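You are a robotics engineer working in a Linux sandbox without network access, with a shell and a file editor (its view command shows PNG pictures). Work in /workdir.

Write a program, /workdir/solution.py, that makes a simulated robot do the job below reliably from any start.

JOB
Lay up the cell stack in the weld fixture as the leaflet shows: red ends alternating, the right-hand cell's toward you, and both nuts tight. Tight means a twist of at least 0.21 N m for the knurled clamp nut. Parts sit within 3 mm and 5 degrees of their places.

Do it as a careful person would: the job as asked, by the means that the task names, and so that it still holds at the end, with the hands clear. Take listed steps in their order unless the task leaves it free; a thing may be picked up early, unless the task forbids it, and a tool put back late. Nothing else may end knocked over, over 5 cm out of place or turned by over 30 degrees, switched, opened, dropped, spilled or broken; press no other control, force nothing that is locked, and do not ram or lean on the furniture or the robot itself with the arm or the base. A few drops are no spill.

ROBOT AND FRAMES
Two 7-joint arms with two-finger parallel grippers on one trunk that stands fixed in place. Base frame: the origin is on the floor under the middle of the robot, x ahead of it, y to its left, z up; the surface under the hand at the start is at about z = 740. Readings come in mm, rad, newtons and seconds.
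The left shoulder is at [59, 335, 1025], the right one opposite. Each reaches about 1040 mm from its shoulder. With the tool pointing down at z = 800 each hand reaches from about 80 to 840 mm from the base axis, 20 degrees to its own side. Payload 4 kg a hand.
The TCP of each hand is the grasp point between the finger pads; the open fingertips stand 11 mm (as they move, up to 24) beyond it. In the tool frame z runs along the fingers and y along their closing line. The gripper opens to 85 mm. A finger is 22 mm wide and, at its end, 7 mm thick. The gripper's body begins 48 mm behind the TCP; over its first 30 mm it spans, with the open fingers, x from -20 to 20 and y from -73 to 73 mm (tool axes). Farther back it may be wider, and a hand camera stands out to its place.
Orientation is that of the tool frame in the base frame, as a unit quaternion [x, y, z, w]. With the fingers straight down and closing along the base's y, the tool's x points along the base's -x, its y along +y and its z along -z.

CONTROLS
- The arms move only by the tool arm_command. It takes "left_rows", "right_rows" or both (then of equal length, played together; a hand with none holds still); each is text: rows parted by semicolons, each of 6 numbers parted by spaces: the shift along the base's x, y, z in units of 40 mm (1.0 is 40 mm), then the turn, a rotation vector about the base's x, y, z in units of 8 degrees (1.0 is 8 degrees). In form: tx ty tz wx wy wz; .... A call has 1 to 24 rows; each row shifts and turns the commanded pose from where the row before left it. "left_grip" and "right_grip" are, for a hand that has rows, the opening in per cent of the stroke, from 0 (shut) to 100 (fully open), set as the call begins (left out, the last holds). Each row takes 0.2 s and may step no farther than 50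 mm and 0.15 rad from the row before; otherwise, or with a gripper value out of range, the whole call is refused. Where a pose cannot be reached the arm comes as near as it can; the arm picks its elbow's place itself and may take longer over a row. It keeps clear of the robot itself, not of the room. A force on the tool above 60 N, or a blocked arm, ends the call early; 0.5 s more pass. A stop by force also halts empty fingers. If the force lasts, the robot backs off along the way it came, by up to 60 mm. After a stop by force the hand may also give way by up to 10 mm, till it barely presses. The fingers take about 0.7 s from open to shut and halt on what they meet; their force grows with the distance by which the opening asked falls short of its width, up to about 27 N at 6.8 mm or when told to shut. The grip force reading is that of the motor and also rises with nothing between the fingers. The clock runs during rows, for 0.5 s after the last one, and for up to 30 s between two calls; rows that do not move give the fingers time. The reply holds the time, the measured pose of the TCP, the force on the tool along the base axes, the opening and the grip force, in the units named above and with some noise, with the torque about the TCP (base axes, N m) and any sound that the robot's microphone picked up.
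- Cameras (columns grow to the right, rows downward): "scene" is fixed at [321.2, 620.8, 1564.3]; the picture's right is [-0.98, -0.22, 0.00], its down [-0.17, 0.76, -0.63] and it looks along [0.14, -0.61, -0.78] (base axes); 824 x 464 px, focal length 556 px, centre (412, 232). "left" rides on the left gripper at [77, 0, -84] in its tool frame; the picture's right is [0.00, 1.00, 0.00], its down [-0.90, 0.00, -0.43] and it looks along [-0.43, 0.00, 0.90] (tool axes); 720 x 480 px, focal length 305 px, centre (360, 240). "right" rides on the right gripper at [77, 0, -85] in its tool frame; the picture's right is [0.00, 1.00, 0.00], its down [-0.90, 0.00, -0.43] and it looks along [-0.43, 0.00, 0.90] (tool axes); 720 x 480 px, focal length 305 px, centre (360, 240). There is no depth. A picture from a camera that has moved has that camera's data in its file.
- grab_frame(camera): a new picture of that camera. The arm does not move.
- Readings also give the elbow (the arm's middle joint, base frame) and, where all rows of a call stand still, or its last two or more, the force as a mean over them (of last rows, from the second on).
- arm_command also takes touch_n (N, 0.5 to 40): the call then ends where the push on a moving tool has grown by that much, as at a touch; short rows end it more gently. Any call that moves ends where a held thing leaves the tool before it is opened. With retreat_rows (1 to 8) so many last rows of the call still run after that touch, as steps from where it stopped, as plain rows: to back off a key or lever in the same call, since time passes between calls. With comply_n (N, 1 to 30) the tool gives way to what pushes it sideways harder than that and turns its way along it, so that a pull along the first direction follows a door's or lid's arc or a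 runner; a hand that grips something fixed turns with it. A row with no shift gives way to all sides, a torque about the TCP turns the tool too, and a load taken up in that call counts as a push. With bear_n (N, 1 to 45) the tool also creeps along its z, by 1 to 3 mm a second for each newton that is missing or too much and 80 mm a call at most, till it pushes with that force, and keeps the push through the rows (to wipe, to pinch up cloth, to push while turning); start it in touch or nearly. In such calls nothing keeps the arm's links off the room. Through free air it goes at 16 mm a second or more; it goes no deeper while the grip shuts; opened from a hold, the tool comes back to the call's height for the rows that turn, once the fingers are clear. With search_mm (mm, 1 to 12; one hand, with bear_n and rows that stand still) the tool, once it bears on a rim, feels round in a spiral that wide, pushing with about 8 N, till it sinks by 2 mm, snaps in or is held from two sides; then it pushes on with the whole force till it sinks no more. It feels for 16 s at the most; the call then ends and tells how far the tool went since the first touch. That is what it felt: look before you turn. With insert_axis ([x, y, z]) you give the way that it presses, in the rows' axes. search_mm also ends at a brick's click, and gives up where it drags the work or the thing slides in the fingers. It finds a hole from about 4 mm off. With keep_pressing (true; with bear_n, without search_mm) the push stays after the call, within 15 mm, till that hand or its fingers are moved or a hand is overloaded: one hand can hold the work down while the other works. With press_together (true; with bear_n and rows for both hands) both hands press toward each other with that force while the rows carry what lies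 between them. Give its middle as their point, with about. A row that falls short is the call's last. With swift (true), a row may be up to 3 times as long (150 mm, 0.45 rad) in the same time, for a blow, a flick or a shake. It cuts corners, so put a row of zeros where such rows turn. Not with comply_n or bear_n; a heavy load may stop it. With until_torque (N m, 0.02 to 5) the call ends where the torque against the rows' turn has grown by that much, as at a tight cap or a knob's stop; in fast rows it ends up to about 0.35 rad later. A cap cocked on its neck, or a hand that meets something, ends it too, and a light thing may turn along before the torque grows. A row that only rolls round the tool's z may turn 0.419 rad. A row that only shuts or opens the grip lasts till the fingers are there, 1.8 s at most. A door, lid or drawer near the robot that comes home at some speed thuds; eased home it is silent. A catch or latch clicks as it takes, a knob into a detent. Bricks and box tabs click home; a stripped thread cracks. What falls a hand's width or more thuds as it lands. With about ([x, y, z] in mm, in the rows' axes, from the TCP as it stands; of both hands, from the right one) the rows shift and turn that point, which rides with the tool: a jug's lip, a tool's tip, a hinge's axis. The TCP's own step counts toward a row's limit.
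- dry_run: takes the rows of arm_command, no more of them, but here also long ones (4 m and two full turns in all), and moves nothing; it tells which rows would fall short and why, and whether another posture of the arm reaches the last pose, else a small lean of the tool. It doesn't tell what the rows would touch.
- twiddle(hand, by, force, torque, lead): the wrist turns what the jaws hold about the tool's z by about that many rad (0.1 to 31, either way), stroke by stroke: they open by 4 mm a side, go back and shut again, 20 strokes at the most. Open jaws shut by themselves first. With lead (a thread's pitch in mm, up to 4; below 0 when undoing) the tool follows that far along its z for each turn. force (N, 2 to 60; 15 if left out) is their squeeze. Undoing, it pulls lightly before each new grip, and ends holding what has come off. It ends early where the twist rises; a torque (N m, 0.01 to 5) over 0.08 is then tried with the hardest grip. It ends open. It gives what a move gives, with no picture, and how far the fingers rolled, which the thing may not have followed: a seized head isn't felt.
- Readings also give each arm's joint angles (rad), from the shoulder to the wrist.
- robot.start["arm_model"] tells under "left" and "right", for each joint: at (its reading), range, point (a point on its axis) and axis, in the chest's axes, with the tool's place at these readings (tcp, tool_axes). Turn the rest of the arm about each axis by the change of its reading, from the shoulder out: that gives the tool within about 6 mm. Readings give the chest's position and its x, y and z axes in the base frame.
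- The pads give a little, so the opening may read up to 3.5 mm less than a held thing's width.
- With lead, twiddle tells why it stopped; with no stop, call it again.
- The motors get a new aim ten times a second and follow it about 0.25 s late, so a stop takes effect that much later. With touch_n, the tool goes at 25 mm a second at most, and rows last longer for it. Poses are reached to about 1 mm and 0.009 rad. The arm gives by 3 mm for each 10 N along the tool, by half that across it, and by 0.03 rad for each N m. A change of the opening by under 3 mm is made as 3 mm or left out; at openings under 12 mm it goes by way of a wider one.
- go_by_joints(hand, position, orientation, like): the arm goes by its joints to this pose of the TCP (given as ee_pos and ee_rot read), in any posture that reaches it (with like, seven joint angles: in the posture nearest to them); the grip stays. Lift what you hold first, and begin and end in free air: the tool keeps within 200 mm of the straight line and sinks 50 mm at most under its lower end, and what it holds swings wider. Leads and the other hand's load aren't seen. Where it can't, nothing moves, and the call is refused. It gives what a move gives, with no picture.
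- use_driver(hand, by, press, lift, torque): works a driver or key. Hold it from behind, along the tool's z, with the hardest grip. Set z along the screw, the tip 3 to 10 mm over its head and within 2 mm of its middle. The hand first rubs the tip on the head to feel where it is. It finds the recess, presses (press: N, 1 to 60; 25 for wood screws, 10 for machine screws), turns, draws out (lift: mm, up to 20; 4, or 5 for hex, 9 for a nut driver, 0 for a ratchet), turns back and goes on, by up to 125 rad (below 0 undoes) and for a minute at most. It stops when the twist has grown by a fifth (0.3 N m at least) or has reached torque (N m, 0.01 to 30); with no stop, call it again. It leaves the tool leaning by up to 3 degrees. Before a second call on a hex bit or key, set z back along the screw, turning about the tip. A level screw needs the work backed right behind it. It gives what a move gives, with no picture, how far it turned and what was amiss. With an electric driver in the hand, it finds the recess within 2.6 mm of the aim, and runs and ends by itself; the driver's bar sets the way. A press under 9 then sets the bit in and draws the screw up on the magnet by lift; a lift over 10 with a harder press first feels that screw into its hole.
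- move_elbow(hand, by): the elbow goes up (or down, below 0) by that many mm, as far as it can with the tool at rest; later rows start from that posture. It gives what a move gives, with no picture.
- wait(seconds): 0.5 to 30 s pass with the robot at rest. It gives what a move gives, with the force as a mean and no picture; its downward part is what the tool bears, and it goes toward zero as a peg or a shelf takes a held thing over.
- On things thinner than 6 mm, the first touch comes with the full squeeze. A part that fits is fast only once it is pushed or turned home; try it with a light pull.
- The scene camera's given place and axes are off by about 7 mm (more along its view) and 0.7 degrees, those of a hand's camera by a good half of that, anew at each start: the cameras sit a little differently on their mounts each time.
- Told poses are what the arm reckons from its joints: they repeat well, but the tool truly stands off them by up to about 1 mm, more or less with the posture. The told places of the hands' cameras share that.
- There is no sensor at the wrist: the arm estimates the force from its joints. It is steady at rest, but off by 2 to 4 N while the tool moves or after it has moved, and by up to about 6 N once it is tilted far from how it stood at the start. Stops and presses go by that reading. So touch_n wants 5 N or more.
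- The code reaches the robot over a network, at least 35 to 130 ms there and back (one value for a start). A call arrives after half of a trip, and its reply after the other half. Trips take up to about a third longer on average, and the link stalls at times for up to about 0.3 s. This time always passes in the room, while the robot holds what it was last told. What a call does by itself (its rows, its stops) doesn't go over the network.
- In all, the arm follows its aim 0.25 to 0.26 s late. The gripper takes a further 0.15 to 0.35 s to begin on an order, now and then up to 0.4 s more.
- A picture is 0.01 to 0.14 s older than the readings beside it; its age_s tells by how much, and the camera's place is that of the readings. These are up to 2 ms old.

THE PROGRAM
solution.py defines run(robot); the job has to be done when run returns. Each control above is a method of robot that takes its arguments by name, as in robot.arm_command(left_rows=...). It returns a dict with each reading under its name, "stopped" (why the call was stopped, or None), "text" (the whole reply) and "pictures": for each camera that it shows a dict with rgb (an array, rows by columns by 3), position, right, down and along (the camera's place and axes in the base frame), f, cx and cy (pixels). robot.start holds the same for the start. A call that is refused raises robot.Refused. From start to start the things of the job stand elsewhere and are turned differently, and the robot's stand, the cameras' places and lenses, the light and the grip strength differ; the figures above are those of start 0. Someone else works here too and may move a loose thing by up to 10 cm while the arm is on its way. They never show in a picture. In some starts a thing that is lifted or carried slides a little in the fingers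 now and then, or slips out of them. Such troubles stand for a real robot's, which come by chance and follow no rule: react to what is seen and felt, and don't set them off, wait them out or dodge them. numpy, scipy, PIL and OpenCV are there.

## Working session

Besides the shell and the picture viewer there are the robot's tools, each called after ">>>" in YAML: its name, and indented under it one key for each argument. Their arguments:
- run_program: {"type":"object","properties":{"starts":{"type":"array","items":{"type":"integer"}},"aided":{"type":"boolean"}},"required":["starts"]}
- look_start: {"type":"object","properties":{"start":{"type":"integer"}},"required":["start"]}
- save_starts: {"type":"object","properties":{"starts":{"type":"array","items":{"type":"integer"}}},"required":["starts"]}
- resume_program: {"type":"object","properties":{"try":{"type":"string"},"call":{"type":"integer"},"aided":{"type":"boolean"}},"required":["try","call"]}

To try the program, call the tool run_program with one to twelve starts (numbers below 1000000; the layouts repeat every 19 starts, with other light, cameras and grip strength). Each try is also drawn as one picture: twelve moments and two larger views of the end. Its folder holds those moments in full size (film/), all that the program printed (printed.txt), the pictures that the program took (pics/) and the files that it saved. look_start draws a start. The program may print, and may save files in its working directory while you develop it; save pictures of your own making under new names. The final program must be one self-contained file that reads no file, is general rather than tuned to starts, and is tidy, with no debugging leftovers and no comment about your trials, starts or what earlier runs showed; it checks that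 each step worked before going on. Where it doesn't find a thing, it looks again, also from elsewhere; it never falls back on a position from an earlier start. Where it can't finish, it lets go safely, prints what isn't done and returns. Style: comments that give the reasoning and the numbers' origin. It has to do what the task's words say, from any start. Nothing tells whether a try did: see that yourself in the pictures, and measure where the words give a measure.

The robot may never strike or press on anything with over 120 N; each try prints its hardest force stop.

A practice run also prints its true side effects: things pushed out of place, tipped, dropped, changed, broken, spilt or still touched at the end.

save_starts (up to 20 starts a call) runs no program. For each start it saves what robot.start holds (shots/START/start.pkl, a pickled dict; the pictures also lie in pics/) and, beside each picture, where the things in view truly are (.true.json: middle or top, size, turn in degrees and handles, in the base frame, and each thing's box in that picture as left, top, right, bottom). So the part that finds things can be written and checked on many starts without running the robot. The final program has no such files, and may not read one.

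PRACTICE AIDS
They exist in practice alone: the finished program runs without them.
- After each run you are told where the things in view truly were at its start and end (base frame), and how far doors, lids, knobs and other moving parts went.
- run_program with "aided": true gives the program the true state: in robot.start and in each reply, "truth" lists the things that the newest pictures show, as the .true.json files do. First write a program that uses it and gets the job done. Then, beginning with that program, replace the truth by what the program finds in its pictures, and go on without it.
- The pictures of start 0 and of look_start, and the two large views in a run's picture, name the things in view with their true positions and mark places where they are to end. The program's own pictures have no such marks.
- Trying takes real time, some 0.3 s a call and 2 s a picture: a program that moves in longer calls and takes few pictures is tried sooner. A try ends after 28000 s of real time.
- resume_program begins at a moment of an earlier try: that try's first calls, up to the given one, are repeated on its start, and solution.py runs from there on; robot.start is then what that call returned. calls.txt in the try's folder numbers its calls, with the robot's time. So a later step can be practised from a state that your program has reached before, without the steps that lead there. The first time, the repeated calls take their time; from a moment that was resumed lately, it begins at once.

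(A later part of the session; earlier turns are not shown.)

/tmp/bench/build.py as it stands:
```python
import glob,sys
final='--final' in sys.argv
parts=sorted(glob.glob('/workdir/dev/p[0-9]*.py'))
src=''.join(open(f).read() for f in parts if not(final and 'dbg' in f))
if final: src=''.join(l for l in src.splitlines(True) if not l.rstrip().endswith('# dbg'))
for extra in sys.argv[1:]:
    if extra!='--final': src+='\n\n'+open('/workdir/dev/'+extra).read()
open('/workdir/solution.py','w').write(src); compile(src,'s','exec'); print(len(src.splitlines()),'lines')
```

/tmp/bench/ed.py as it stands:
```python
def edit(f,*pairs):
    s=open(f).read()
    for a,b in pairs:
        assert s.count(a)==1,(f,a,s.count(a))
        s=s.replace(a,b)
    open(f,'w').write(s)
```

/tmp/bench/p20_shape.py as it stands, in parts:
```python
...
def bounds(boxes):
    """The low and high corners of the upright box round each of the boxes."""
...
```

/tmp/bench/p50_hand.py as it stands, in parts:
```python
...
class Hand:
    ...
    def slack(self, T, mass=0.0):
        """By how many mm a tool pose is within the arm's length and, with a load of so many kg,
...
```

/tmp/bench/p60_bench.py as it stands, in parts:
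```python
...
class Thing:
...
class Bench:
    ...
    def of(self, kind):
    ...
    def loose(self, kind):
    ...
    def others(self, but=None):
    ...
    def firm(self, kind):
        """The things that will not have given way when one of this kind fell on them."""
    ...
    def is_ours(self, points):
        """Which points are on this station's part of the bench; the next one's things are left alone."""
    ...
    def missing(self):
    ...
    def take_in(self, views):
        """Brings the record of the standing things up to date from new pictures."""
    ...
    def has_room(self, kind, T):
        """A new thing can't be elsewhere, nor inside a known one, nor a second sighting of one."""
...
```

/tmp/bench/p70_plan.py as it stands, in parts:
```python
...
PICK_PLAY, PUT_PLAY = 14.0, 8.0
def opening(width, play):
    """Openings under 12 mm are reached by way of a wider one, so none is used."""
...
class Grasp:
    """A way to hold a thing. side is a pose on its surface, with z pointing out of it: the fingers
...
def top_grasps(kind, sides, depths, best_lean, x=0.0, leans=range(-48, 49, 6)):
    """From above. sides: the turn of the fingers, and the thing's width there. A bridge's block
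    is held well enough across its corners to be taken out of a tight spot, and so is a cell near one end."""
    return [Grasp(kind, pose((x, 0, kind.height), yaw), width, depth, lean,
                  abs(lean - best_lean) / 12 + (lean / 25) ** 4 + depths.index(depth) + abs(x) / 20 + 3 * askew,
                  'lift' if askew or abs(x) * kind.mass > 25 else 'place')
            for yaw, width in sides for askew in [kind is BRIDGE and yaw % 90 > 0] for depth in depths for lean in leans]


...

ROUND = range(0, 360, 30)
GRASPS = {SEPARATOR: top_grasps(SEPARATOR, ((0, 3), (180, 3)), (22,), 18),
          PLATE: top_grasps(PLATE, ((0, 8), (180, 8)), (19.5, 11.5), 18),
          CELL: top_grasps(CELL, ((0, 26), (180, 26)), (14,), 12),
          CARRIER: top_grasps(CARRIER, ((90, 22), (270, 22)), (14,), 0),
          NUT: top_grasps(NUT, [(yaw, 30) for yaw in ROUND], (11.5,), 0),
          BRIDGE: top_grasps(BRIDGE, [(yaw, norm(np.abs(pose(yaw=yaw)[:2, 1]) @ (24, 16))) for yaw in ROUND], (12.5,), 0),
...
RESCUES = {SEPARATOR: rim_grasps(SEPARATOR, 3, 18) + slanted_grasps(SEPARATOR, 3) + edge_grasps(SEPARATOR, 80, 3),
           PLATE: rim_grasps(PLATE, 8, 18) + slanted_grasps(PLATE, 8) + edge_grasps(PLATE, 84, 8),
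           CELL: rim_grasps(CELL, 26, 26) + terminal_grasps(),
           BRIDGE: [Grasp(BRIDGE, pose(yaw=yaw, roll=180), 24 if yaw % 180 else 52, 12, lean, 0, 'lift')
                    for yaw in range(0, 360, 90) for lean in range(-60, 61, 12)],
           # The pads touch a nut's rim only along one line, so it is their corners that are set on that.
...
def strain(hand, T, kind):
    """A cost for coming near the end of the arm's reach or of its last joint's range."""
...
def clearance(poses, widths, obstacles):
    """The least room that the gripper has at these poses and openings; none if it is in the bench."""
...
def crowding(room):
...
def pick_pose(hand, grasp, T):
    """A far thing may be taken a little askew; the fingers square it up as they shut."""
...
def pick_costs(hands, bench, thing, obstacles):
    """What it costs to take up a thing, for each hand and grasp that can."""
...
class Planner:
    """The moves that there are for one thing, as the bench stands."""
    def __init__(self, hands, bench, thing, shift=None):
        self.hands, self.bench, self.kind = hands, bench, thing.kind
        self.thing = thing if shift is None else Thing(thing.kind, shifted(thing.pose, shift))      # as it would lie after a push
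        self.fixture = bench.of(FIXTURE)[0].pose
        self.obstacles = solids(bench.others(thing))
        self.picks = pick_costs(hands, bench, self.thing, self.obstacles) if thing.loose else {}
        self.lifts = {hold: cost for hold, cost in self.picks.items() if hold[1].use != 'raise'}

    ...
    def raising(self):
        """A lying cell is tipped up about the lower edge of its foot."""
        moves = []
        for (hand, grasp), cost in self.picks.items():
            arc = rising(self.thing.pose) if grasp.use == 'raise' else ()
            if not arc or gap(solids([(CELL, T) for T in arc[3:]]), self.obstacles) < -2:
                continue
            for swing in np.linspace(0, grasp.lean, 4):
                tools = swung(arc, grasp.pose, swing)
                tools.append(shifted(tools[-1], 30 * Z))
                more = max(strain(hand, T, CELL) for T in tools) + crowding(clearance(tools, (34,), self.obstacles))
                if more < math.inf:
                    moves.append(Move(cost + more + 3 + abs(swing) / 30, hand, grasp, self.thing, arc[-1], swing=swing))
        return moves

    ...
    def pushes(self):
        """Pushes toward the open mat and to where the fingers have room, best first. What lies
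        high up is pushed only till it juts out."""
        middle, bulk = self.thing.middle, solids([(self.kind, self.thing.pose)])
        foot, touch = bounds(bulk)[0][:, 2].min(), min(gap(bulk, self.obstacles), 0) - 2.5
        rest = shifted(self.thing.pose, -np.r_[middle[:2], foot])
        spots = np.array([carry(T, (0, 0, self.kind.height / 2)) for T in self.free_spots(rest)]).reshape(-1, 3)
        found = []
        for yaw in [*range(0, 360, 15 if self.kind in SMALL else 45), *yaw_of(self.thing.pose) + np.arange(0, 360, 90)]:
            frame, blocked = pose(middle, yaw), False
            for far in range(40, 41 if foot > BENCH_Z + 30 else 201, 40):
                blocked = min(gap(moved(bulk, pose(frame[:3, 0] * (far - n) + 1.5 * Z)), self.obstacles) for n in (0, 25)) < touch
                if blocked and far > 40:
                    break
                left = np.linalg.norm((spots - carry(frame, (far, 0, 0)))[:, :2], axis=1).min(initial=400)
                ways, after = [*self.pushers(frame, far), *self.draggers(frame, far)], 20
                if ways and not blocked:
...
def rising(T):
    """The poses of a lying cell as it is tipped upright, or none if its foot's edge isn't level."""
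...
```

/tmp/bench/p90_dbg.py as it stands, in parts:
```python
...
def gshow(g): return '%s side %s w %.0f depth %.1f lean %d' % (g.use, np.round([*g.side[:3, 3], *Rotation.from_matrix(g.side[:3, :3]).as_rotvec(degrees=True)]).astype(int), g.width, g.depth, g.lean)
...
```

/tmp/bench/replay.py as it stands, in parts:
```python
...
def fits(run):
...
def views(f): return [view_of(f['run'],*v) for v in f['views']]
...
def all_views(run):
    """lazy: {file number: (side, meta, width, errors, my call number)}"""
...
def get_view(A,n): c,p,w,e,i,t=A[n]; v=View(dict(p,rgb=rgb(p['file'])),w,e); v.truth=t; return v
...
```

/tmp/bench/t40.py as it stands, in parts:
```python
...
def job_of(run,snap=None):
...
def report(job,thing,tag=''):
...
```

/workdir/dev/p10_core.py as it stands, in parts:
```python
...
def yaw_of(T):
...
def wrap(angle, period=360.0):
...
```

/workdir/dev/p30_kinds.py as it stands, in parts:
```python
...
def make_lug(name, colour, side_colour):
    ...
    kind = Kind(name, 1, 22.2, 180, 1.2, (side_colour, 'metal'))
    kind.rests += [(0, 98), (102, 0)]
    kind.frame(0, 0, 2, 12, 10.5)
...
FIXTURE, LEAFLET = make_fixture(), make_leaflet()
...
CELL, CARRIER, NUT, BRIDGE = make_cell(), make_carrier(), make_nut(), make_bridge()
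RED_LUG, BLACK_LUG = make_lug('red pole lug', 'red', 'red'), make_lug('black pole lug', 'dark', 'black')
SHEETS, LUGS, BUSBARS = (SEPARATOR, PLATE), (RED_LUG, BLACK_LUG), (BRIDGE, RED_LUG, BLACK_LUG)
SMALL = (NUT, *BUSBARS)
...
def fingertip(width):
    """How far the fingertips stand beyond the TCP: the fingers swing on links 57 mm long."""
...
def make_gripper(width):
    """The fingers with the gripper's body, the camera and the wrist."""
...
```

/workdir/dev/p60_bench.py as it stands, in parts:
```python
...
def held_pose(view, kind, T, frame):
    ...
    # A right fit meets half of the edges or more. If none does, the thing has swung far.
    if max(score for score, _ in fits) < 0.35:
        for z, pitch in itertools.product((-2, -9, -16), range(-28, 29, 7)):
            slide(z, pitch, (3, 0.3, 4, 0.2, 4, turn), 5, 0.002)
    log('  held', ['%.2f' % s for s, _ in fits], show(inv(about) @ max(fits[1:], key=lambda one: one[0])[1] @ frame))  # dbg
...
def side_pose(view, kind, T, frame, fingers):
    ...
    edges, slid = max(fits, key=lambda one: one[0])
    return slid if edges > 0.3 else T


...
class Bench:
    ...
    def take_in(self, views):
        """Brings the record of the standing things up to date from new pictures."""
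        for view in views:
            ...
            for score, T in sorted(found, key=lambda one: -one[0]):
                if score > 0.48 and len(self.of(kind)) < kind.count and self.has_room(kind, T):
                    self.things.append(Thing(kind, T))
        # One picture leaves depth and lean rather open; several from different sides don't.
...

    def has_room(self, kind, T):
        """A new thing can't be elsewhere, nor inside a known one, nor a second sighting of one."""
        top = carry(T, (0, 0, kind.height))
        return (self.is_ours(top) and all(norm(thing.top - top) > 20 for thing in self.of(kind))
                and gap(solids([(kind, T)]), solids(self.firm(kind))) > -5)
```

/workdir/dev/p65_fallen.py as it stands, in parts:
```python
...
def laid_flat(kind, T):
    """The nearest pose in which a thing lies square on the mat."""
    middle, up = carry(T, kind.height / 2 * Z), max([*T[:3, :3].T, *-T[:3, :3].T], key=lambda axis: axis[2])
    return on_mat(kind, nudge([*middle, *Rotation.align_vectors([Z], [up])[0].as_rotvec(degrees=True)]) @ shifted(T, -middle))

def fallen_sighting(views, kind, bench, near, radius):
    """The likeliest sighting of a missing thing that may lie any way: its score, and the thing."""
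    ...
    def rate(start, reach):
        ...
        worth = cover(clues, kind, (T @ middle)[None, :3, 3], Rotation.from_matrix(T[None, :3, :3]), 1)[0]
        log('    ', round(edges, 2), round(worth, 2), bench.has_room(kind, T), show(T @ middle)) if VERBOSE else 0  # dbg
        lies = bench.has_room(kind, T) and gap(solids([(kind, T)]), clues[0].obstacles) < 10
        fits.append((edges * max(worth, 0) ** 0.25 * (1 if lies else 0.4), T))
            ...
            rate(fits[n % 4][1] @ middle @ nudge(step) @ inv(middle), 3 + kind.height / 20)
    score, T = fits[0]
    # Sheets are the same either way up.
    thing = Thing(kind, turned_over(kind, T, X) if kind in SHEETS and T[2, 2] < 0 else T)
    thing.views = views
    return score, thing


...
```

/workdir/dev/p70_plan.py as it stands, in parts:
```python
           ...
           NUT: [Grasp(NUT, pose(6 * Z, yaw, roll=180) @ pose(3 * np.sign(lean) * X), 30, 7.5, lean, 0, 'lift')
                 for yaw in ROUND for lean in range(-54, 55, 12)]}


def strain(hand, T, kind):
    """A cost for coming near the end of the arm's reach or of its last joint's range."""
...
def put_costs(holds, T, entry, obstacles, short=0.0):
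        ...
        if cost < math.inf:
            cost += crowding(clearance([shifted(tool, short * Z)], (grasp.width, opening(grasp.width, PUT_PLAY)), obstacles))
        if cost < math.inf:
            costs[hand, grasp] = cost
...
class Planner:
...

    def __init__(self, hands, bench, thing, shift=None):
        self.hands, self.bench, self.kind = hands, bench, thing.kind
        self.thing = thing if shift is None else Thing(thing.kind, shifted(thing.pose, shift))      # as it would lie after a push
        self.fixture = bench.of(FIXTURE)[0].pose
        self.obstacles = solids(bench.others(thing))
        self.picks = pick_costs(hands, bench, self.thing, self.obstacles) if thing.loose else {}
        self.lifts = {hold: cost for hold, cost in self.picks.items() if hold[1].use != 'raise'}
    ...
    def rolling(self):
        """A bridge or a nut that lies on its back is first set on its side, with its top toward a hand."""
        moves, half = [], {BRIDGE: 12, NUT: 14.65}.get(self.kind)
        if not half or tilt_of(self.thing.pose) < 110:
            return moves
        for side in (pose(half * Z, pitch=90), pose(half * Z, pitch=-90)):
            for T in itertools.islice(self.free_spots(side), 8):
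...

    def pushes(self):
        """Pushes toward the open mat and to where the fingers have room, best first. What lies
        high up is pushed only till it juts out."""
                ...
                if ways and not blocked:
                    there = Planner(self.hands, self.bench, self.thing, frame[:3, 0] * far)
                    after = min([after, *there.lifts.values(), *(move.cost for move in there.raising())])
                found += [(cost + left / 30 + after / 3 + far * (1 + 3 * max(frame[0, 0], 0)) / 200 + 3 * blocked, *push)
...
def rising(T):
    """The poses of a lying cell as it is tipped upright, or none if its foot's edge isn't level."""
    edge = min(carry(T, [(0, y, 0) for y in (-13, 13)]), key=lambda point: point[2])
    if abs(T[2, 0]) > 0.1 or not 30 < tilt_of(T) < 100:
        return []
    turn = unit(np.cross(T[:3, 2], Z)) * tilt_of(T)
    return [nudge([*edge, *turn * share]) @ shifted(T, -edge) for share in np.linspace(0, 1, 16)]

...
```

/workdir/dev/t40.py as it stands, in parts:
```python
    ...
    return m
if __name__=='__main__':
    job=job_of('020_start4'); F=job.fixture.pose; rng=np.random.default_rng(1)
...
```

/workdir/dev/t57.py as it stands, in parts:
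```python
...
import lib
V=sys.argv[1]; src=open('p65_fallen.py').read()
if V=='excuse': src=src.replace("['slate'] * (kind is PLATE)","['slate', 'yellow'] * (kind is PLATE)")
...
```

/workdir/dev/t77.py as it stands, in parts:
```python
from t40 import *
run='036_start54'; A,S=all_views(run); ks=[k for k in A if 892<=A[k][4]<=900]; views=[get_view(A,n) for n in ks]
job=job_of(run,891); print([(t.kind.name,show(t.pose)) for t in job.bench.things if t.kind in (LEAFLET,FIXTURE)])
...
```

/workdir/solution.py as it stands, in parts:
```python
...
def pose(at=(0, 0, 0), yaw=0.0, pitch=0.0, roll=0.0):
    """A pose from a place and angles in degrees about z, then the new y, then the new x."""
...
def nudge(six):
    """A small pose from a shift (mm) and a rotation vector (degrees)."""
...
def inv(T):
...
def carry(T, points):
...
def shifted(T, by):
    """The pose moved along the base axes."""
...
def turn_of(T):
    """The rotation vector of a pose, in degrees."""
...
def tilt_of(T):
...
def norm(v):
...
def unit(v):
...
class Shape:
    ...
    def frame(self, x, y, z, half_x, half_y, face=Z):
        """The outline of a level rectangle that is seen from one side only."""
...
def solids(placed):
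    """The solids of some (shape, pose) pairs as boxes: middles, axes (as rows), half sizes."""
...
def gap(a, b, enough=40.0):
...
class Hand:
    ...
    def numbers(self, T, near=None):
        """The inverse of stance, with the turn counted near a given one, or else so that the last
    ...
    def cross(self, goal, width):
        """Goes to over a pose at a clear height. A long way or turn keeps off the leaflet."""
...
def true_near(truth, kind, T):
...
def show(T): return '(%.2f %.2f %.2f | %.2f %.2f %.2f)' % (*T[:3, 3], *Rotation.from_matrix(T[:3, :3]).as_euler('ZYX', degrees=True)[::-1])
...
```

View /workdir/v/m.png

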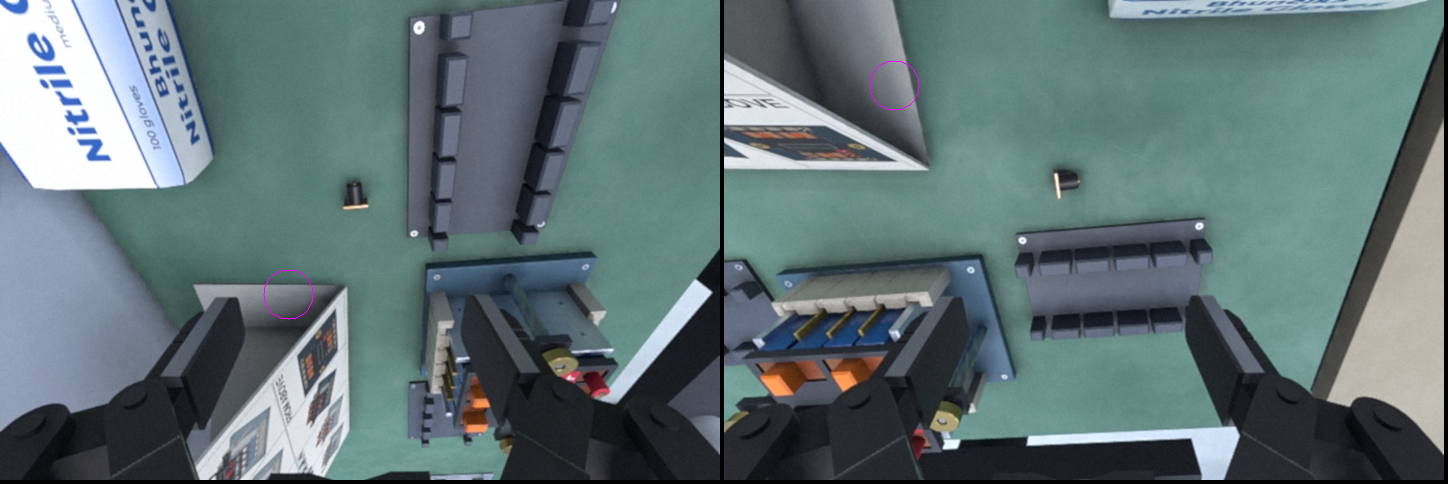

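```bash
cd /workdir/dev; cp ../solution.py ../bak/i_solution.py 2>/dev/null; mkdir -p ../bak/i; cp p*.py ../bak/i/; cat > /tmp/e.py <<'E'
from ed import edit
edit('p60_bench.py',
("""                if score > 0.48 and len(self.of(kind)) < kind.count and self.has_room(kind, T):
""","""                if score > 0.48 and len(self.of(kind)) < kind.count and self.has_room(kind, T, self.others()):
"""),
('''    def has_room(self, kind, T):
        """A new thing can't be elsewhere, nor inside a known one, nor a second sighting of one."""
        top = carry(T, (0, 0, kind.height))
        return (self.is_ours(top) and all(norm(thing.top - top) > 20 for thing in self.of(kind))
                and gap(solids([(kind, T)]), solids(self.firm(kind))) > -5)''',
'''    def has_room(self, kind, T, others):
        """A new thing can't be elsewhere, nor inside a known one, nor a second sighting of one."""
        top = carry(T, (0, 0, kind.height))
        return (self.is_ours(top) and all(norm(thing.top - top) > 20 for thing in self.of(kind))
                and gap(solids([(kind, T)]), solids(others)) > -5)'''),
("""    if max(score for score, _ in fits) < 0.35:
        for z, pitch""","""    if max(score for score, _ in fits) < 0.35:
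        fits.append((0.28, max(fits, key=lambda one: one[0])[1]))       # what the best of many wrong fits stays under
        for z, pitch"""),
("""    return slid if edges > 0.3 else T
""","""    # From so far off it is only good to 2 mm, so less than that is no news.
    change = inv(T @ frame) @ slid @ frame
    return slid if edges > 0.3 and max(norm(change[:3, 3]), norm(turn_of(change))) > 3 else T
"""))
edit('p65_fallen.py',
("bench.has_room(kind, T), show","show"),
("lies = bench.has_room(kind, T) and","lies = bench.has_room(kind, T, bench.firm(kind)) and"))
edit('p70_plan.py',
('''    """The poses of a lying cell as it is tipped upright, or none if its foot's edge isn't level."""
    edge = min(carry(T, [(0, y, 0) for y in (-13, 13)]), key=lambda point: point[2])
    if abs(T[2, 0]) > 0.1 or not 30 < tilt_of(T) < 100:
        return []
    turn = unit(np.cross(T[:3, 2], Z)) * tilt_of(T)
    return [nudge([*edge, *turn * share]) @ shifted(T, -edge) for share in np.linspace(0, 1, 16)]''',
'''    """The poses of a lying cell as it is tipped upright, or none if it would then stand steeper
    than it does with one end on a rack's teeth."""
    edge = min(carry(T, [(0, y, 0) for y in (-13, 13)]), key=lambda point: point[2])
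    roll = math.degrees(math.atan2(T[2, 1], T[2, 2]))
    if abs(T[2, 0]) > 0.25 or not 30 < abs(roll) < 100:
        return []
    return [nudge([*edge, *T[:3, 0] * -roll * share]) @ shifted(T, -edge) for share in np.linspace(0, 1, 16)]'''),
("""            cost += crowding(clearance([shifted(tool, short * Z)], (grasp.width, opening(grasp.width, PUT_PLAY)), obstacles))
""","""            tools = [shifted(tool, short * Z)] + [tool @ grasp.way[0]] * bool((T @ grasp.side)[2, 2] < 0.9)
            cost += crowding(clearance(tools, (grasp.width, opening(grasp.width, PUT_PLAY)), obstacles))
"""),
("""                 for yaw in ROUND for lean in range(-54, 55, 12)]}
""","""                 for yaw in ROUND for lean in range(-54, 55, 12)]}
RESCUES.update({lug: [Grasp(lug, pose(yaw=yaw, roll=180) @ pose(3 * np.sign(lean) * X), 24 if yaw % 180 else 21, 7.5, lean, 0, 'lift')
                      for yaw in range(0, 360, 90) for lean in range(-54, 55, 12)] for lug in LUGS})
"""),
('''        """A bridge or a nut that lies on its back is first set on its side, with its top toward a hand."""
        moves, half = [], {BRIDGE: 12, NUT: 14.65}.get(self.kind)
        if not half or tilt_of(self.thing.pose) < 110:
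            return moves
''','''        """A small part that lies on its back is first set on its side, with its top toward a hand."""
        moves, half = [], 14.65 if self.kind is NUT else 12
        if self.kind not in SMALL or tilt_of(self.thing.pose) < 115:
            return moves
'''),
("""        self.thing = thing if shift is None else Thing(thing.kind, shifted(thing.pose, shift))      # as it would lie after a push
        self.fixture = bench.of(FIXTURE)[0].pose
        self.obstacles = solids(bench.others(thing))
""","""        self.thing = thing if after is None else Thing(thing.kind, after)       # as it would lie after a push
        self.fixture = bench.of(FIXTURE)[0].pose
        self.obstacles = solids(bench.others(thing))
"""),
("def __init__(self, hands, bench, thing, shift=None):","def __init__(self, hands, bench, thing, after=None):"),
("""                    there = Planner(self.hands, self.bench, self.thing, frame[:3, 0] * far)
""","""                    there = Planner(self.hands, self.bench, self.thing, self.pushed(frame[:3, 0] * far))
"""),
("""    def pushes(self):
""",'''    def pushed(self, shift):
        """How it would lie after a push: a large thing drops flat once it is off what it leant on."""
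        T = shifted(self.thing.pose, shift)
        flat = laid_flat(self.kind, T)
        return flat if self.kind not in SMALL and gap(solids([(self.kind, flat)]), self.obstacles) > 0 else T

    def pushes(self):
'''))
edit('p30_kinds.py',("    kind.rests += [(0, 98), (102, 0)]","    kind.rests += [(0, 98), (102, 0), (0, 180)]"))
E
PYTHONPATH=. python3 /tmp/e.py; python3 build.py; python3 lint.py
cat > t78.py <<'E'
from t40 import *
def case(run,snap,lo,hi,kind,near):
    job=job_of(run,snap); A,S=all_views(run); views=[get_view(A,n) for n in A if lo<=A[n][4]<=hi][-4:]; b=job.bench
    b.take_in(views)
    if kind in b.missing():
        sc,th=fallen_sighting(views,kind,b,np.array([*near,740.]),180); print(round(sc,2),show(th.pose),true_near(views[-1].truth,kind,th.pose)); b.things.append(th)
    else: th=b.loose(kind)[-1]; print('standing',show(th.pose))
    m=report(job,th); P=Planner(job.hands,b,th)
    if m: print('   goal',show(m.goal),m.hand.numbers(th.pose@m.grasp.pick),m.hand.numbers(m.goal@m.grasp.pose))
    else:
        for c,h,w,a,z,pr in P.pushes()[:2]: print('push',round(c,1),h.side,w,pr,h.numbers(a),h.numbers(z))
    return job,th,P
if __name__=='__main__':
    case('036_start54',891,892,900,BLACK_LUG,(718,-290))
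    case('036_start57',765,766,774,BLACK_LUG,(452,84))
    case('036_start57',758,722,730,BLACK_LUG,(499,84))
    case('036_start56',460,461,469,CELL,(626,112))
    case('036_start56',478,479,487,CELL,(630,320))
    case('036_start56',494,495,503,CELL,(650,246))
E
python3 t78.py
```

```text
2646 lines
unused run
unused restore
unused __getattr__
0.24 (719.35 -275.85 750.44 | -139.13 80.02 130.32) (array([ 0.84, -0.15,  0.01]), 98, 90.0)
 black pol (172.17 -222.97 8.99 | -139.13 80.02 130.30) picks 0 direct 0 ind 0 t 0.1 0.8 
push 9.9 right 0 0 [ 727.59 -255.42  765.94   -0.      0.   -105.  ] [ 674.01 -455.37  765.94   -0.      0.   -105.  ]
push 10.1 right 0 0 [ 727.59 -255.42  765.94   -0.      0.   -105.  ] [ 684.36 -416.73  765.94   -0.      0.   -105.  ]
0.44 (463.74 86.92 760.59 | -179.86 -0.10 179.66) (array([1.28, 0.1 , 1.51]), 180, 90.0)
 black pol (-132.51 201.72 9.49 | -179.86 -0.10 179.63) picks 67 direct 0 ind 0 t 0.2 2.3 
push 0.5 right 0 0 [471.81  56.68 765.94  -0.    -0.   -75.  ] [459.65 102.08 765.94  -0.    -0.   -75.  ]
push 0.5 left 0 0 [493.8   86.9  765.94  -0.    -0.     0.  ] [446.8   86.9  765.94  -0.    -0.    -0.  ]
0.45 (499.30 83.80 760.68 | 178.64 0.26 32.37) (array([1.6 , 0.45, 1.42]), 180, 122.0)
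 black pol (-96.83 198.36 9.58 | 178.64 0.26 32.34) picks 58 direct 0 ind 0 t 0.4 5.3 
push 0.4 left 0 0 [533.08  83.55 765.94  -0.    -0.    -0.  ] [486.08  83.55 765.94  -0.    -0.     0.  ]
push 0.4 right 0 0 [533.08  83.55 765.94  -0.    -0.     0.  ] [486.08  83.55 765.94  -0.    -0.    -0.  ]
0.41 (634.87 49.90 765.31 | -88.70 11.06 7.43) (array([ 2.07, -1.01,  1.63]), 90, 7.0)
 cell (134.13 158.90 26.32 | -88.70 11.06 7.37) picks 12 direct 0 ind 6 t 0.3 0.5 left 6.9 stage raise side [-55   0  94   0   0  90] w 20 depth 2.2 lean 88
   goal (634.04 36.98 752.55 | 0.00 11.06 7.43) [572.95 145.96 801.47  -2.13  10.88  97.5 ] [603.34   9.03 865.01  87.22  11.97  86.75]
0.42 (646.72 245.12 765.01 | -90.25 9.15 -3.26) (array([ 1.61, -0.55,  1.19]), 91, 0.0)
 cell (154.42 354.40 24.81 | -90.25 9.15 -3.31) picks 16 direct 0 ind 29 t 0.1 0.3 left 4.5 stage raise side [-55   0  94   0   0  90] w 20 depth 2.2 lean 88
   goal (643.92 232.21 752.18 | -0.00 9.15 -3.26) [602.1  351.77 796.75  -1.74   9.25  86.92] [604.83 210.65 863.43  87.91  -4.51  77.91]
0.41 (647.77 214.84 763.70 | -89.48 9.35 -2.29) (array([ 2.26, -1.29,  1.87]), 90, -2.0)
 cell (154.78 324.14 24.11 | -89.48 9.35 -2.35) picks 14 direct 0 ind 0 t 0.3 0.1 
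push 7.0 left 45 0 [643.19 193.1  763.79   0.    -0.    84.5 ] [647.69 239.89 763.79   0.    -0.    84.5 ]
push 7.3 left 45 0 [643.19 193.1  763.79  -0.     0.   264.5 ] [647.69 239.89 763.79  -0.     0.   264.5 ]
```

```bash
cd /workdir/dev; cat > t79.py <<'E'
from t78 import *
import collections
job=job_of('036_start54',891); b=job.bench
def why(job,kind,T):
    th=Thing(kind,T); obst=solids(job.bench.others()); R=[]
    for hand,g in itertools.product(job.hands,GRASPS[kind]+RESCUES.get(kind,[])):
        tool=T@g.pick
        if tool[2,2]>-0.3: continue
        tool=pick_pose(hand,g,T); w=opening(g.span,PICK_PLAY)
        boxes=solids([(make_gripper(x),tool) for x in (g.width,w)])
        R.append((bounds(boxes)[0][:,2].min()-740,hand.side,gshow(g),round(strain(hand,tool,kind),1),round(hand.slack(T@g.pick)),round(gap(boxes,obst,10),1),round(tool[2,2],2)))
    for r in sorted(R,key=lambda r:-r[0])[:8]: print(r)
T=pose((719.35,-275.85,750.44)); T[:3,:3]=Rotation.from_euler('ZYX',[130.32,80.02,-139.13],degrees=True).as_matrix(); print(T[:3,:3].round(2))
why(job,BLACK_LUG,T)
print(); why(job,BLACK_LUG,pose((400,0,752),0,90))
E
python3 t79.py
```

```text
[[-0.11  0.99 -0.02]
 [ 0.13 -0.   -0.99]
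 [-0.98 -0.11 -0.13]]
(np.float64(-0.5424696268236175), 'left', 'place side [ 0  0 22  0  0  0] w 16 depth 14.7 lean 48', inf, -397, np.float64(7.4), np.float64(-0.72))
(np.float64(-0.5424696268236175), 'left', 'place side [  0   0  22   0   0 180] w 16 depth 14.7 lean -48', inf, -397, np.float64(7.4), np.float64(-0.72))
(np.float64(-0.6868856825394687), 'left', 'place side [ 0  0 22  0  0  0] w 16 depth 14.7 lean 42', inf, -413, np.float64(5.3), np.float64(-0.64))
(np.float64(-2.1222329244038747), 'left', 'place side [ 0  0 22  0  0  0] w 16 depth 14.7 lean 36', inf, -427, np.float64(3.8), np.float64(-0.55))
(np.float64(-2.4479670265180857), 'right', 'place side [ 0  0 22  0  0  0] w 16 depth 14.7 lean 42', 2.1, -5, np.float64(9.8), np.float64(-0.57))
(np.float64(-2.5698491049962513), 'left', 'lift side [  3   0   0 180   0   0] w 21 depth 7.5 lean 54', inf, -106, np.float64(10.0), np.float64(-0.84))
(np.float64(-2.5698491049962513), 'left', 'lift side [  3   0   0   0 180   0] w 21 depth 7.5 lean -54', inf, -106, np.float64(10.0), np.float64(-0.84))
(np.float64(-2.6087120414056244), 'right', 'lift side [  3   0   0 180   0   0] w 21 depth 7.5 lean 54', 2.3, -7, np.float64(10.0), np.float64(-0.88))

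(np.float64(3.8970963856942262), 'right', 'place side [ 0  0 22  0  0  0] w 16 depth 14.7 lean 48', 0.0, 50, np.float64(-43.9), np.float64(-0.74))
(np.float64(3.8970963856942262), 'right', 'place side [  0   0  22   0   0 180] w 16 depth 14.7 lean -48', 0.3, 50, np.float64(-42.5), np.float64(-0.74))
(np.float64(3.8970963856942262), 'left', 'place side [ 0  0 22  0  0  0] w 16 depth 14.7 lean 48', 0.0, 50, np.float64(-43.9), np.float64(-0.74))
(np.float64(3.8970963856942262), 'left', 'place side [  0   0  22   0   0 180] w 16 depth 14.7 lean -48', 0.3, 50, np.float64(-42.5), np.float64(-0.74))
(np.float64(3.8138158234918365), 'right', 'place side [ 0  0 22  0  0  0] w 16 depth 14.7 lean 42', 0.7, 28, np.float64(-48.9), np.float64(-0.67))
(np.float64(3.8138158234918365), 'right', 'place side [  0   0  22   0   0 180] w 16 depth 14.7 lean -42', 1.0, 28, np.float64(-51.3), np.float64(-0.67))
(np.float64(3.8138158234918365), 'left', 'place side [ 0  0 22  0  0  0] w 16 depth 14.7 lean 42', 0.7, 28, np.float64(-48.9), np.float64(-0.67))
(np.float64(3.8138158234918365), 'left', 'place side [  0   0  22   0   0 180] w 16 depth 14.7 lean -42', 1.0, 28, np.float64(-51.3), np.float64(-0.67))
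```

```bash
cd /workdir/dev; grep -n "rests" p[0-9]*.py; cat > t79.py <<'E'
from t78 import *
for lug in (BLACK_LUG,NUT):
  for g in RESCUES[lug]:
    if yaw_of(g.side)==0 or g.width==21 and abs(wrap(yaw_of(g.side)))<1:
      for pitch in (90,-90):
        T=pose((400,0,740+(12 if lug is BLACK_LUG else 14.65)),0,pitch); tool=T@g.pose
        if tool[2,2]<-0.4:
            boxes=solids([(make_gripper(x),tool) for x in (g.width,g.width+8)])
            pads=inv(tool)@T
            print(lug.name,gshow(g),pitch,round(tool[2,2],2),round(bounds(boxes)[0][:,2].min()-740,1),'foot centre in tool',(pads[:3,3]-[0,0,fingertip(g.width)]).round(1))
E
python3 t79.py
```

```text
p30_kinds.py:19:        self.rests = [(0, 0)]       # the pitches and rolls, either way, at which it lies still on the mat
p30_kinds.py:112:    kind.bevel, kind.rests = 0.5, [(0, 90)]
p30_kinds.py:126:    kind.mass, kind.rests = 0.72, [(0, 0), (0, 90)]
p30_kinds.py:178:    kind.rests += [(0, 180), (0, 90)]
p30_kinds.py:195:    kind.rests += [(0, 98), (102, 0), (0, 180)]
p30_kinds.py:216:    kind.rests += [(90, 0), (0, 180), (0, 140)]
p50_hand.py:21:# A hand rests out of the other's way and higher than the leaflet, with its upper arm well off the
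p65_fallen.py:91:    rests = np.array(kind.rests)[chance.integers(len(kind.rests), size=3000)] * chance.choice((-1, 1), (3000, 1))
p65_fallen.py:92:    turns = Rotation.concatenate([Rotation.from_euler('ZYX', np.c_[chance.uniform(0, 360, 3000), rests], degrees=True),
p65_fallen.py:148:    for (pitch, roll), yaw in itertools.product(kind.rests if kind in SMALL and fits[0][0] > 0.05 else (), range(0, 360, 24)):
p70_plan.py:400:        turns = dict.fromkeys((a * pitch, a * roll) for pitch, roll in self.kind.rests for a in (1, -1))
p70_plan.py:401:        rests = [shifted(on_mat(self.kind, pose(pitch=pitch, roll=roll)), -BENCH_Z * Z) for pitch, roll in turns]
p70_plan.py:402:        for T in itertools.chain(slots, *[itertools.islice(self.free_spots(rest), 24) for rest in rests]):
black pole lug lift side [  3   0   0   0 180   0] w 21 depth 7.5 lean -54 90 -0.81 -1.2 foot centre in tool [-5.1  0.  -4.6]
black pole lug lift side [  3   0   0   0 180   0] w 21 depth 7.5 lean -42 90 -0.67 -3.2 foot centre in tool [-5.1  0.  -4.8]
black pole lug lift side [  3   0   0   0 180   0] w 21 depth 7.5 lean -30 90 -0.5 -30.3 foot centre in tool [-4.2 -0.  -4.7]
black pole lug lift side [ -3   0   0   0 180   0] w 21 depth 7.5 lean 30 -90 -0.5 -3.6 foot centre in tool [ 4.2  0.  -4.7]
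black pole lug lift side [ -3   0   0   0 180   0] w 21 depth 7.5 lean 42 -90 -0.67 -3.2 foot centre in tool [ 5.1 -0.  -4.8]
black pole lug lift side [ -3   0   0   0 180   0] w 21 depth 7.5 lean 54 -90 -0.81 -1.2 foot centre in tool [ 5.1 -0.  -4.6]
```

```bash
cd /workdir/dev; cat > /tmp/e.py <<'E'
from ed import edit
edit('p70_plan.py',
("        moves, half = [], 14.65 if self.kind is NUT else 12\n","        moves, half = [], 12 if self.kind is BRIDGE else 14.65      # a lug falls the last 2 mm\n"),
("""                      for yaw in range(0, 360, 90) for lean in range(-54, 55, 12)] for lug in LUGS})
""","""                      for yaw in range(0, 360, 90) for lean in range(-54, 55, 12)]
                + top_grasps(lug, [(yaw, 15.5) for yaw in ROUND], (14.7,), 0, leans=(-60, -54, 54, 60)) for lug in LUGS})
"""),
("abs(lean - best_lean) / 12 + (lean / 25) ** 4 + depths","abs(lean - best_lean) / 12 + min((lean / 25) ** 4, abs(lean) / 3) + depths"))
edit('p65_fallen.py',
('''    """The nearest pose in which a thing lies square on the mat."""
    middle, up = carry(T, kind.height / 2 * Z), max([*T[:3, :3].T, *-T[:3, :3].T], key=lambda axis: axis[2])
''','''    """The nearest pose in which a thing lies still on the mat."""
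    ups = [T[:3, :3] @ pose(pitch=a * pitch, roll=a * roll)[2, :3] for pitch, roll in kind.rests for a in (1, -1)]
    middle, up = carry(T, kind.height / 2 * Z), max(ups, key=lambda up: up[2])
'''),
("""    score, T = fits[0]
    # Sheets""","""    score, T = fits[0]
    # A lug's few edges leave its tilt open by some degrees; the mat doesn't.
    change = inv(T @ middle) @ laid_flat(kind, T) @ middle
    if kind in LUGS and norm(change[:3, 3]) < 3 and norm(turn_of(change)) < 12:
        T = laid_flat(kind, T)
    # Sheets"""))
E
PYTHONPATH=. python3 /tmp/e.py; python3 build.py; python3 lint.py; grep -n "^def pose" -A8 p10*.py; python3 t78.py
```

```text
2652 lines
unused run
unused restore
unused __getattr__
17:def pose(at=(0, 0, 0), yaw=0.0, pitch=0.0, roll=0.0):
18-    """A pose from a place and angles in degrees about z, then the new y, then the new x."""
19-    T = np.eye(4)
20-    T[:3, :3] = Rotation.from_euler('ZYX', [yaw, pitch, roll], degrees=True).as_matrix()
21-    T[:3, 3] = at
22-    return T
23-
24-
25-def nudge(six):
0.25 (719.17 -275.99 752.15 | 180.00 -78.00 -90.08) (array([ 0.84, -0.15, -0.85]), 98, 90.0)
 black pol (172.17 -222.97 9.85 | 180.00 -78.00 -90.09) picks 2 direct 0 ind 0 t 0.1 0.6 
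push 3.7 right 0 0 [ 727.86 -254.39  765.94   -0.      0.   -105.  ] [ 674.28 -454.33  765.94   -0.      0.   -105.  ]
push 4.0 right 0 0 [ 727.86 -254.39  765.94    0.     -0.   -285.  ] [ 674.28 -454.33  765.94    0.     -0.   -285.  ]
0.44 (463.72 86.90 760.30 | 180.00 0.00 179.66) (array([1.28, 0.1 , 1.8 ]), 180, 90.0)
 black pol (-132.51 201.72 9.20 | 180.00 0.00 179.63) picks 67 direct 0 ind 50 t 0.2 5.2 left 7.4 stage lift side [ -3   0   0   0 180   0] w 21 depth 7.5 lean 42
   goal (416.34 -114.85 754.65 | 0.00 -90.00 90.00) [454.62  86.95 778.04  -0.25 -42.    -0.34] [416.34 -97.11 763.74 -48.     0.    90.  ]
0.45 (499.40 83.55 760.30 | 180.00 0.00 32.38) (array([1.6 , 0.45, 1.8 ]), 180, 122.0)
 black pol (-96.83 198.36 9.20 | 180.00 0.00 32.35) picks 58 direct 0 ind 34 t 0.3 4.7 left 7.4 stage lift side [  3   0   0 180   0   0] w 21 depth 7.5 lean 42
   goal (416.34 -114.85 754.65 | 0.00 90.00 -90.00) [491.72  78.68 778.04  22.49 -35.47  32.38] [416.34 -97.11 763.74 -48.     0.    90.  ]
0.41 (634.87 49.90 765.31 | -88.70 11.06 7.43) (array([ 2.07, -1.01,  1.63]), 90, 7.0)
 cell (134.13 158.90 26.32 | -88.70 11.06 7.37) picks 12 direct 0 ind 6 t 0.2 0.4 left 6.9 stage raise side [-55   0  94   0   0  90] w 20 depth 2.2 lean 88
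   goal (634.04 36.98 752.55 | 0.00 11.06 7.43) [572.95 145.96 801.47  -2.13  10.88  97.5 ] [603.34   9.03 865.01  87.22  11.97  86.75]
0.42 (646.72 245.12 765.01 | -90.25 9.15 -3.26) (array([ 1.61, -0.55,  1.19]), 91, 0.0)
 cell (154.42 354.40 24.81 | -90.25 9.15 -3.31) picks 16 direct 0 ind 29 t 0.3 0.7 left 4.5 stage raise side [-55   0  94   0   0  90] w 20 depth 2.2 lean 88
   goal (643.92 232.21 752.18 | -0.00 9.15 -3.26) [602.1  351.77 796.75  -1.74   9.25  86.92] [604.83 210.65 863.43  87.91  -4.51  77.91]
0.41 (647.77 214.84 763.70 | -89.48 9.35 -2.29) (array([ 2.26, -1.29,  1.87]), 90, -2.0)
 cell (154.78 324.14 24.11 | -89.48 9.35 -2.35) picks 14 direct 0 ind 0 t 0.2 0.0 
push 7.0 left 45 0 [643.19 193.1  763.79   0.    -0.    84.5 ] [647.69 239.89 763.79   0.    -0.    84.5 ]
push 7.3 left 45 0 [643.19 193.1  763.79  -0.     0.   264.5 ] [647.69 239.89 763.79  -0.     0.   264.5 ]/workdir/dev/t78.py:15: UserWarning: Gimbal lock detected. Setting third angle to zero since it is not possible to uniquely determine all angles.
  case('036_start57',765,766,774,BLACK_LUG,(452,84))
/workdir/dev/t78.py:16: UserWarning: Gimbal lock detected. Setting third angle to zero since it is not possible to uniquely determine all angles.
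  case('036_start57',758,722,730,BLACK_LUG,(499,84))
```

```bash
cd /workdir/dev; cat > t79.py <<'E'
from t78 import *
job=job_of('036_start54',891); b=job.bench
def why(job,kind,T,n=8):
    th=Thing(kind,T); obst=solids(job.bench.others()); R=[]
    for hand,g in itertools.product(job.hands[:1],GRASPS[kind]+RESCUES.get(kind,[])):
        tool=T@g.pick
        if tool[2,2]>-0.3 or g.use!='place' or abs(g.lean)<36 or abs(tool[2,1])>0.2: continue
        tool=pick_pose(hand,g,T); w=opening(g.span,PICK_PLAY)
        boxes=solids([(make_gripper(x),tool) for x in (g.width,w)])
        R.append((round(bounds(boxes)[0][:,2].min()-740,1),hand.side,gshow(g),round(strain(hand,tool,kind),1),round(hand.slack(T@g.pick)),round(gap(boxes,obst,10),1),round(tool[2,2],2)))
    for r in sorted(R,key=lambda r:-r[0])[:n]: print(*r)
T=pose((719.17,-275.99,752.15),-90.08,-78,180)
why(job,BLACK_LUG,T)
print(); why(job,BLACK_LUG,pose((300,-100,740),0),20)
job,th,P=case('036_start56',494,495,503,CELL,(650,246))
arc=rising(th.pose); print([round(gap(solids([(CELL,T)]),P.obstacles),1) for T in arc])
E
python3 t79.py 2>&1 | uniq -f 12
```

```text
0.0 right place side [ 0  0 22  0  0  0] w 16 depth 14.7 lean -60 0.6 35 8.9 -0.74
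0.0 right place side [  0   0  22   0   0 180] w 16 depth 14.7 lean 60 0.3 35 8.9 -0.74
-0.5 right place side [  0   0  22   0   0 180] w 16 depth 14.7 lean 42 1.7 8 8.4 -0.5
-0.5 right place side [ 0  0 22  0  0  0] w 16 depth 14.7 lean -54 1.0 27 8.4 -0.67
-0.5 right place side [  0   0  22   0   0 180] w 16 depth 14.7 lean 54 0.7 27 8.4 -0.67
-0.7 right place side [  0   0  22   0   0 180] w 16 depth 14.7 lean 48 1.2 18 8.4 -0.59
-1.5 right place side [  0   0  22   0   0 180] w 16 depth 14.7 lean 36 1.9 -3 5.8 -0.41
-13.1 right place side [ 0  0 22  0  0  0] w 16 depth 14.7 lean -48 1.5 18 8.4 -0.59

7.5 right place side [ 0  0 22  0  0  0] w 16 depth 14.7 lean -48 0.2 176 -15.3 -0.67
7.5 right place side [ 0  0 22  0  0  0] w 16 depth 14.7 lean -42 0.1 199 5.0 -0.74
7.5 right place side [ 0  0 22  0  0  0] w 16 depth 14.7 lean -36 0.0 224 10.0 -0.81
7.5 right place side [ 0  0 22  0  0  0] w 16 depth 14.7 lean 36 0.3 481 10.0 -0.81
7.5 right place side [ 0  0 22  0  0  0] w 16 depth 14.7 lean 42 0.3 483 10.0 -0.74
7.5 right place side [ 0  0 22  0  0  0] w 16 depth 14.7 lean 48 0.3 480 10.0 -0.67
7.5 right place side [ 0  0 22  0  0 30] w 16 depth 14.7 lean -48 1.3 139 -13.4 -0.67
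7.5 right place side [ 0  0 22  0  0 30] w 16 depth 14.7 lean -42 1.3 164 2.0 -0.74
7.5 right place side [ 0  0 22  0  0 30] w 16 depth 14.7 lean -36 1.3 192 10.0 -0.81
7.5 right place side [ 0  0 22  0  0 30] w 16 depth 14.7 lean 36 0.3 565 10.0 -0.81
7.5 right place side [ 0  0 22  0  0 30] w 16 depth 14.7 lean 42 0.4 586 10.0 -0.74
7.5 right place side [ 0  0 22  0  0 30] w 16 depth 14.7 lean 48 0.4 597 10.0 -0.67
7.5 right place side [ 0  0 22  0  0 60] w 16 depth 14.7 lean -48 2.7 140 10.0 -0.67
7.5 right place side [ 0  0 22  0  0 60] w 16 depth 14.7 lean -42 2.7 165 10.0 -0.74
7.5 right place side [ 0  0 22  0  0 60] w 16 depth 14.7 lean -36 2.8 193 10.0 -0.81
7.5 right place side [ 0  0 22  0  0 60] w 16 depth 14.7 lean 36 0.3 562 10.0 -0.81
7.5 right place side [ 0  0 22  0  0 60] w 16 depth 14.7 lean 42 0.2 582 10.0 -0.74
7.5 right place side [ 0  0 22  0  0 60] w 16 depth 14.7 lean 48 0.2 592 10.0 -0.67
7.5 right place side [ 0  0 22  0  0 90] w 16 depth 14.7 lean -48 inf 179 10.0 -0.67
7.5 right place side [ 0  0 22  0  0 90] w 16 depth 14.7 lean -42 3.8 202 10.0 -0.74
0.41 (647.77 214.84 763.70 | -89.48 9.35 -2.29) (array([ 2.26, -1.29,  1.87]), 90, -2.0)
 cell (154.78 324.14 24.11 | -89.48 9.35 -2.35) picks 14 direct 0 ind 0 t 0.2 0.0 
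push 7.0 left 45 0 [643.19 193.1  763.79   0.    -0.    84.5 ] [647.69 239.89 763.79   0.    -0.    84.5 ]
push 7.3 left 45 0 [643.19 193.1  763.79  -0.     0.   264.5 ] [647.69 239.89 763.79  -0.     0.   264.5 ]
[np.float64(-1.8), np.float64(-2.0), np.float64(-2.1), np.float64(-2.1), np.float64(-2.1), np.float64(-2.1), np.float64(-2.1), np.float64(-2.1), np.float64(-2.1), np.float64(-2.1), np.float64(-2.1), np.float64(-2.1), np.float64(-2.1), np.float64(-2.1), np.float64(-2.1), np.float64(-2.3)]
```

```bash
cd /workdir/dev; cat > /tmp/e.py <<'E'
from ed import edit
edit('p70_plan.py',
("        moves, half = [], 12 if self.kind is BRIDGE else 14.65      # a lug falls the last 2 mm\n","        moves, half = [], 14.65 if self.kind is NUT else 12\n"),
("""RESCUES.update({lug: [Grasp(lug, pose(yaw=yaw, roll=180) @ pose(3 * np.sign(lean) * X), 24 if yaw % 180 else 21, 7.5, lean, 0, 'lift')
                      for yaw in range(0, 360, 90) for lean in range(-54, 55, 12)]
                + top_grasps(lug, [(yaw, 15.5) for yaw in ROUND], (14.7,), 0, leans=(-60, -54, 54, 60)) for lug in LUGS})
""",""),
("""                 for yaw in ROUND for lean in range(-54, 55, 12)]}
""","""                 for yaw in ROUND for lean in range(-54, 55, 12)],
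           RED_LUG: lug_grasps(RED_LUG), BLACK_LUG: lug_grasps(BLACK_LUG)}
"""),
("""

ROUND = range(0, 360, 30)
""",'''

def lug_grasps(kind):
    """By the foot, if it stands on its head. If it lies, its sleeve slopes down to the mat, so the
    fingers come in lengthwise, and hold it 2 mm high."""
    grasps = [Grasp(kind, pose(kind.height * Z, yaw) @ pose(-2 * np.sign(lean) * X), 15.5, 14.7, lean, abs(lean) / 10, 'place')
              for yaw in ROUND for lean in (-60, -52, -44, 44, 52, 60)]
    for grasp in grasps:
        grasp.out, grasp.way = -Z, [pose(-22 * Z), np.eye(4)]
    return grasps + [Grasp(kind, pose(yaw=yaw, roll=180), 24 if yaw % 180 else 21, 7.5, lean, 0, 'lift')
                     for yaw in range(0, 360, 90) for lean in range(-54, 55, 12)]


ROUND = range(0, 360, 30)
'''),
("abs(lean - best_lean) / 12 + min((lean / 25) ** 4, abs(lean) / 3) + depths","abs(lean - best_lean) / 12 + (lean / 25) ** 4 + depths"),
("""            tools = [shifted(tool, short * Z)] + [tool @ grasp.way[0]] * bool((T @ grasp.side)[2, 2] < 0.9)
""","""            away = (T @ grasp.side)[:3, 2]
            tools = [shifted(tool, short * Z)] + [shifted(tool, (grasp.depth + 10) * away)] * bool(away[2] < 0.9)
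"""),
("""        moves = []
        for (hand, grasp), cost in self.picks.items():
            arc = rising(self.thing.pose) if grasp.use == 'raise' else ()
            if not arc or gap(solids([(CELL, T) for T in arc[3:]]), self.obstacles) < -2:
                continue
""","""        moves = []
        for (hand, grasp), cost in self.picks.items():
            arc = rising(self.thing.pose) if grasp.use == 'raise' else ()
            if not arc or gap(solids([(CELL, T) for T in arc[3:]]), self.obstacles) < self.touch:
                continue
"""),
("""        self.picks = pick_costs(""","""        # A gap under this is a collision, and not just the error with which it is seen to lie on something.
        self.touch = min(gap(solids([(self.kind, self.thing.pose)]), self.obstacles), 0) - 2.5
        self.picks = pick_costs("""),
("        foot, touch = bounds(bulk)[0][:, 2].min(), min(gap(bulk, self.obstacles), 0) - 2.5\n","        foot = bounds(bulk)[0][:, 2].min()\n"),
("for n in (0, 25)) < touch","for n in (0, 25)) < self.touch"))
E
PYTHONPATH=. python3 /tmp/e.py; python3 build.py; python3 lint.py; python3 t78.py 2>&1 | grep -v "Gimbal\|case("
```

```text
2664 lines
unused run
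unused restore
unused __getattr__
0.25 (719.17 -275.99 752.15 | 180.00 -78.00 -90.08) (array([ 0.84, -0.15, -0.85]), 98, 90.0)
 black pol (172.17 -222.97 9.85 | 180.00 -78.00 -90.09) picks 10 direct 4 ind 33 t 0.2 8.3 right 8.6 stage place side [  2   0  22   0   0 180] w 16 depth 14.7 lean 52
   goal (346.93 -43.97 740.00 | 0.00 0.00 180.00) [ 719.13 -310.56  765.31   50.     -0.07  -90.08] [326.88 -43.97 771.08  -0.   -52.     0.  ]
0.44 (463.72 86.90 760.30 | 180.00 0.00 179.66) (array([1.28, 0.1 , 1.8 ]), 180, 90.0)
 black pol (-132.51 201.72 9.20 | 180.00 0.00 179.63) picks 67 direct 0 ind 50 t 0.2 3.8 left 6.0 stage lift side [  0   0   0   0 180   0] w 21 depth 7.5 lean 42
   goal (396.34 -114.86 752.00 | 0.00 -90.00 90.00) [451.62  86.97 778.04  -0.25 -42.    -0.34] [396.34 -97.12 764.09 -48.     0.    90.  ]
0.45 (499.40 83.55 760.30 | 180.00 0.00 32.38) (array([1.6 , 0.45, 1.8 ]), 180, 122.0)
 black pol (-96.83 198.36 9.20 | 180.00 0.00 32.35) picks 58 direct 0 ind 34 t 0.2 3.7 left 5.9 stage lift side [  0   0   0 180   0   0] w 21 depth 7.5 lean 42
   goal (396.34 -114.86 752.00 | 0.00 90.00 -90.00) [489.19  77.08 778.04  22.49 -35.47  32.38] [396.34 -97.12 764.09 -48.     0.    90.  ]
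0.41 (634.87 49.90 765.31 | -88.70 11.06 7.43) (array([ 2.07, -1.01,  1.63]), 90, 7.0)
 cell (134.13 158.90 26.32 | -88.70 11.06 7.37) picks 12 direct 0 ind 6 t 0.1 0.4 left 6.9 stage raise side [-55   0  94   0   0  90] w 20 depth 2.2 lean 88
   goal (634.04 36.98 752.55 | 0.00 11.06 7.43) [572.95 145.96 801.47  -2.13  10.88  97.5 ] [603.34   9.03 865.01  87.22  11.97  86.75]
0.42 (646.72 245.12 765.01 | -90.25 9.15 -3.26) (array([ 1.61, -0.55,  1.19]), 91, 0.0)
 cell (154.42 354.40 24.81 | -90.25 9.15 -3.31) picks 16 direct 0 ind 29 t 0.3 0.6 left 4.5 stage raise side [-55   0  94   0   0  90] w 20 depth 2.2 lean 88
   goal (643.92 232.21 752.18 | -0.00 9.15 -3.26) [602.1  351.77 796.75  -1.74   9.25  86.92] [604.83 210.65 863.43  87.91  -4.51  77.91]
0.41 (647.77 214.84 763.70 | -89.48 9.35 -2.29) (array([ 2.26, -1.29,  1.87]), 90, -2.0)
 cell (154.78 324.14 24.11 | -89.48 9.35 -2.35) picks 14 direct 0 ind 29 t 0.1 0.3 left 5.4 stage raise side [-55   0  94   0   0  90] w 20 depth 2.2 lean 88
   goal (645.14 202.05 750.88 | 0.00 9.35 -2.29) [601.7  320.38 797.    -1.11   9.4   87.83] [606.83 179.82 862.27  87.97  -3.02  78.67]
```

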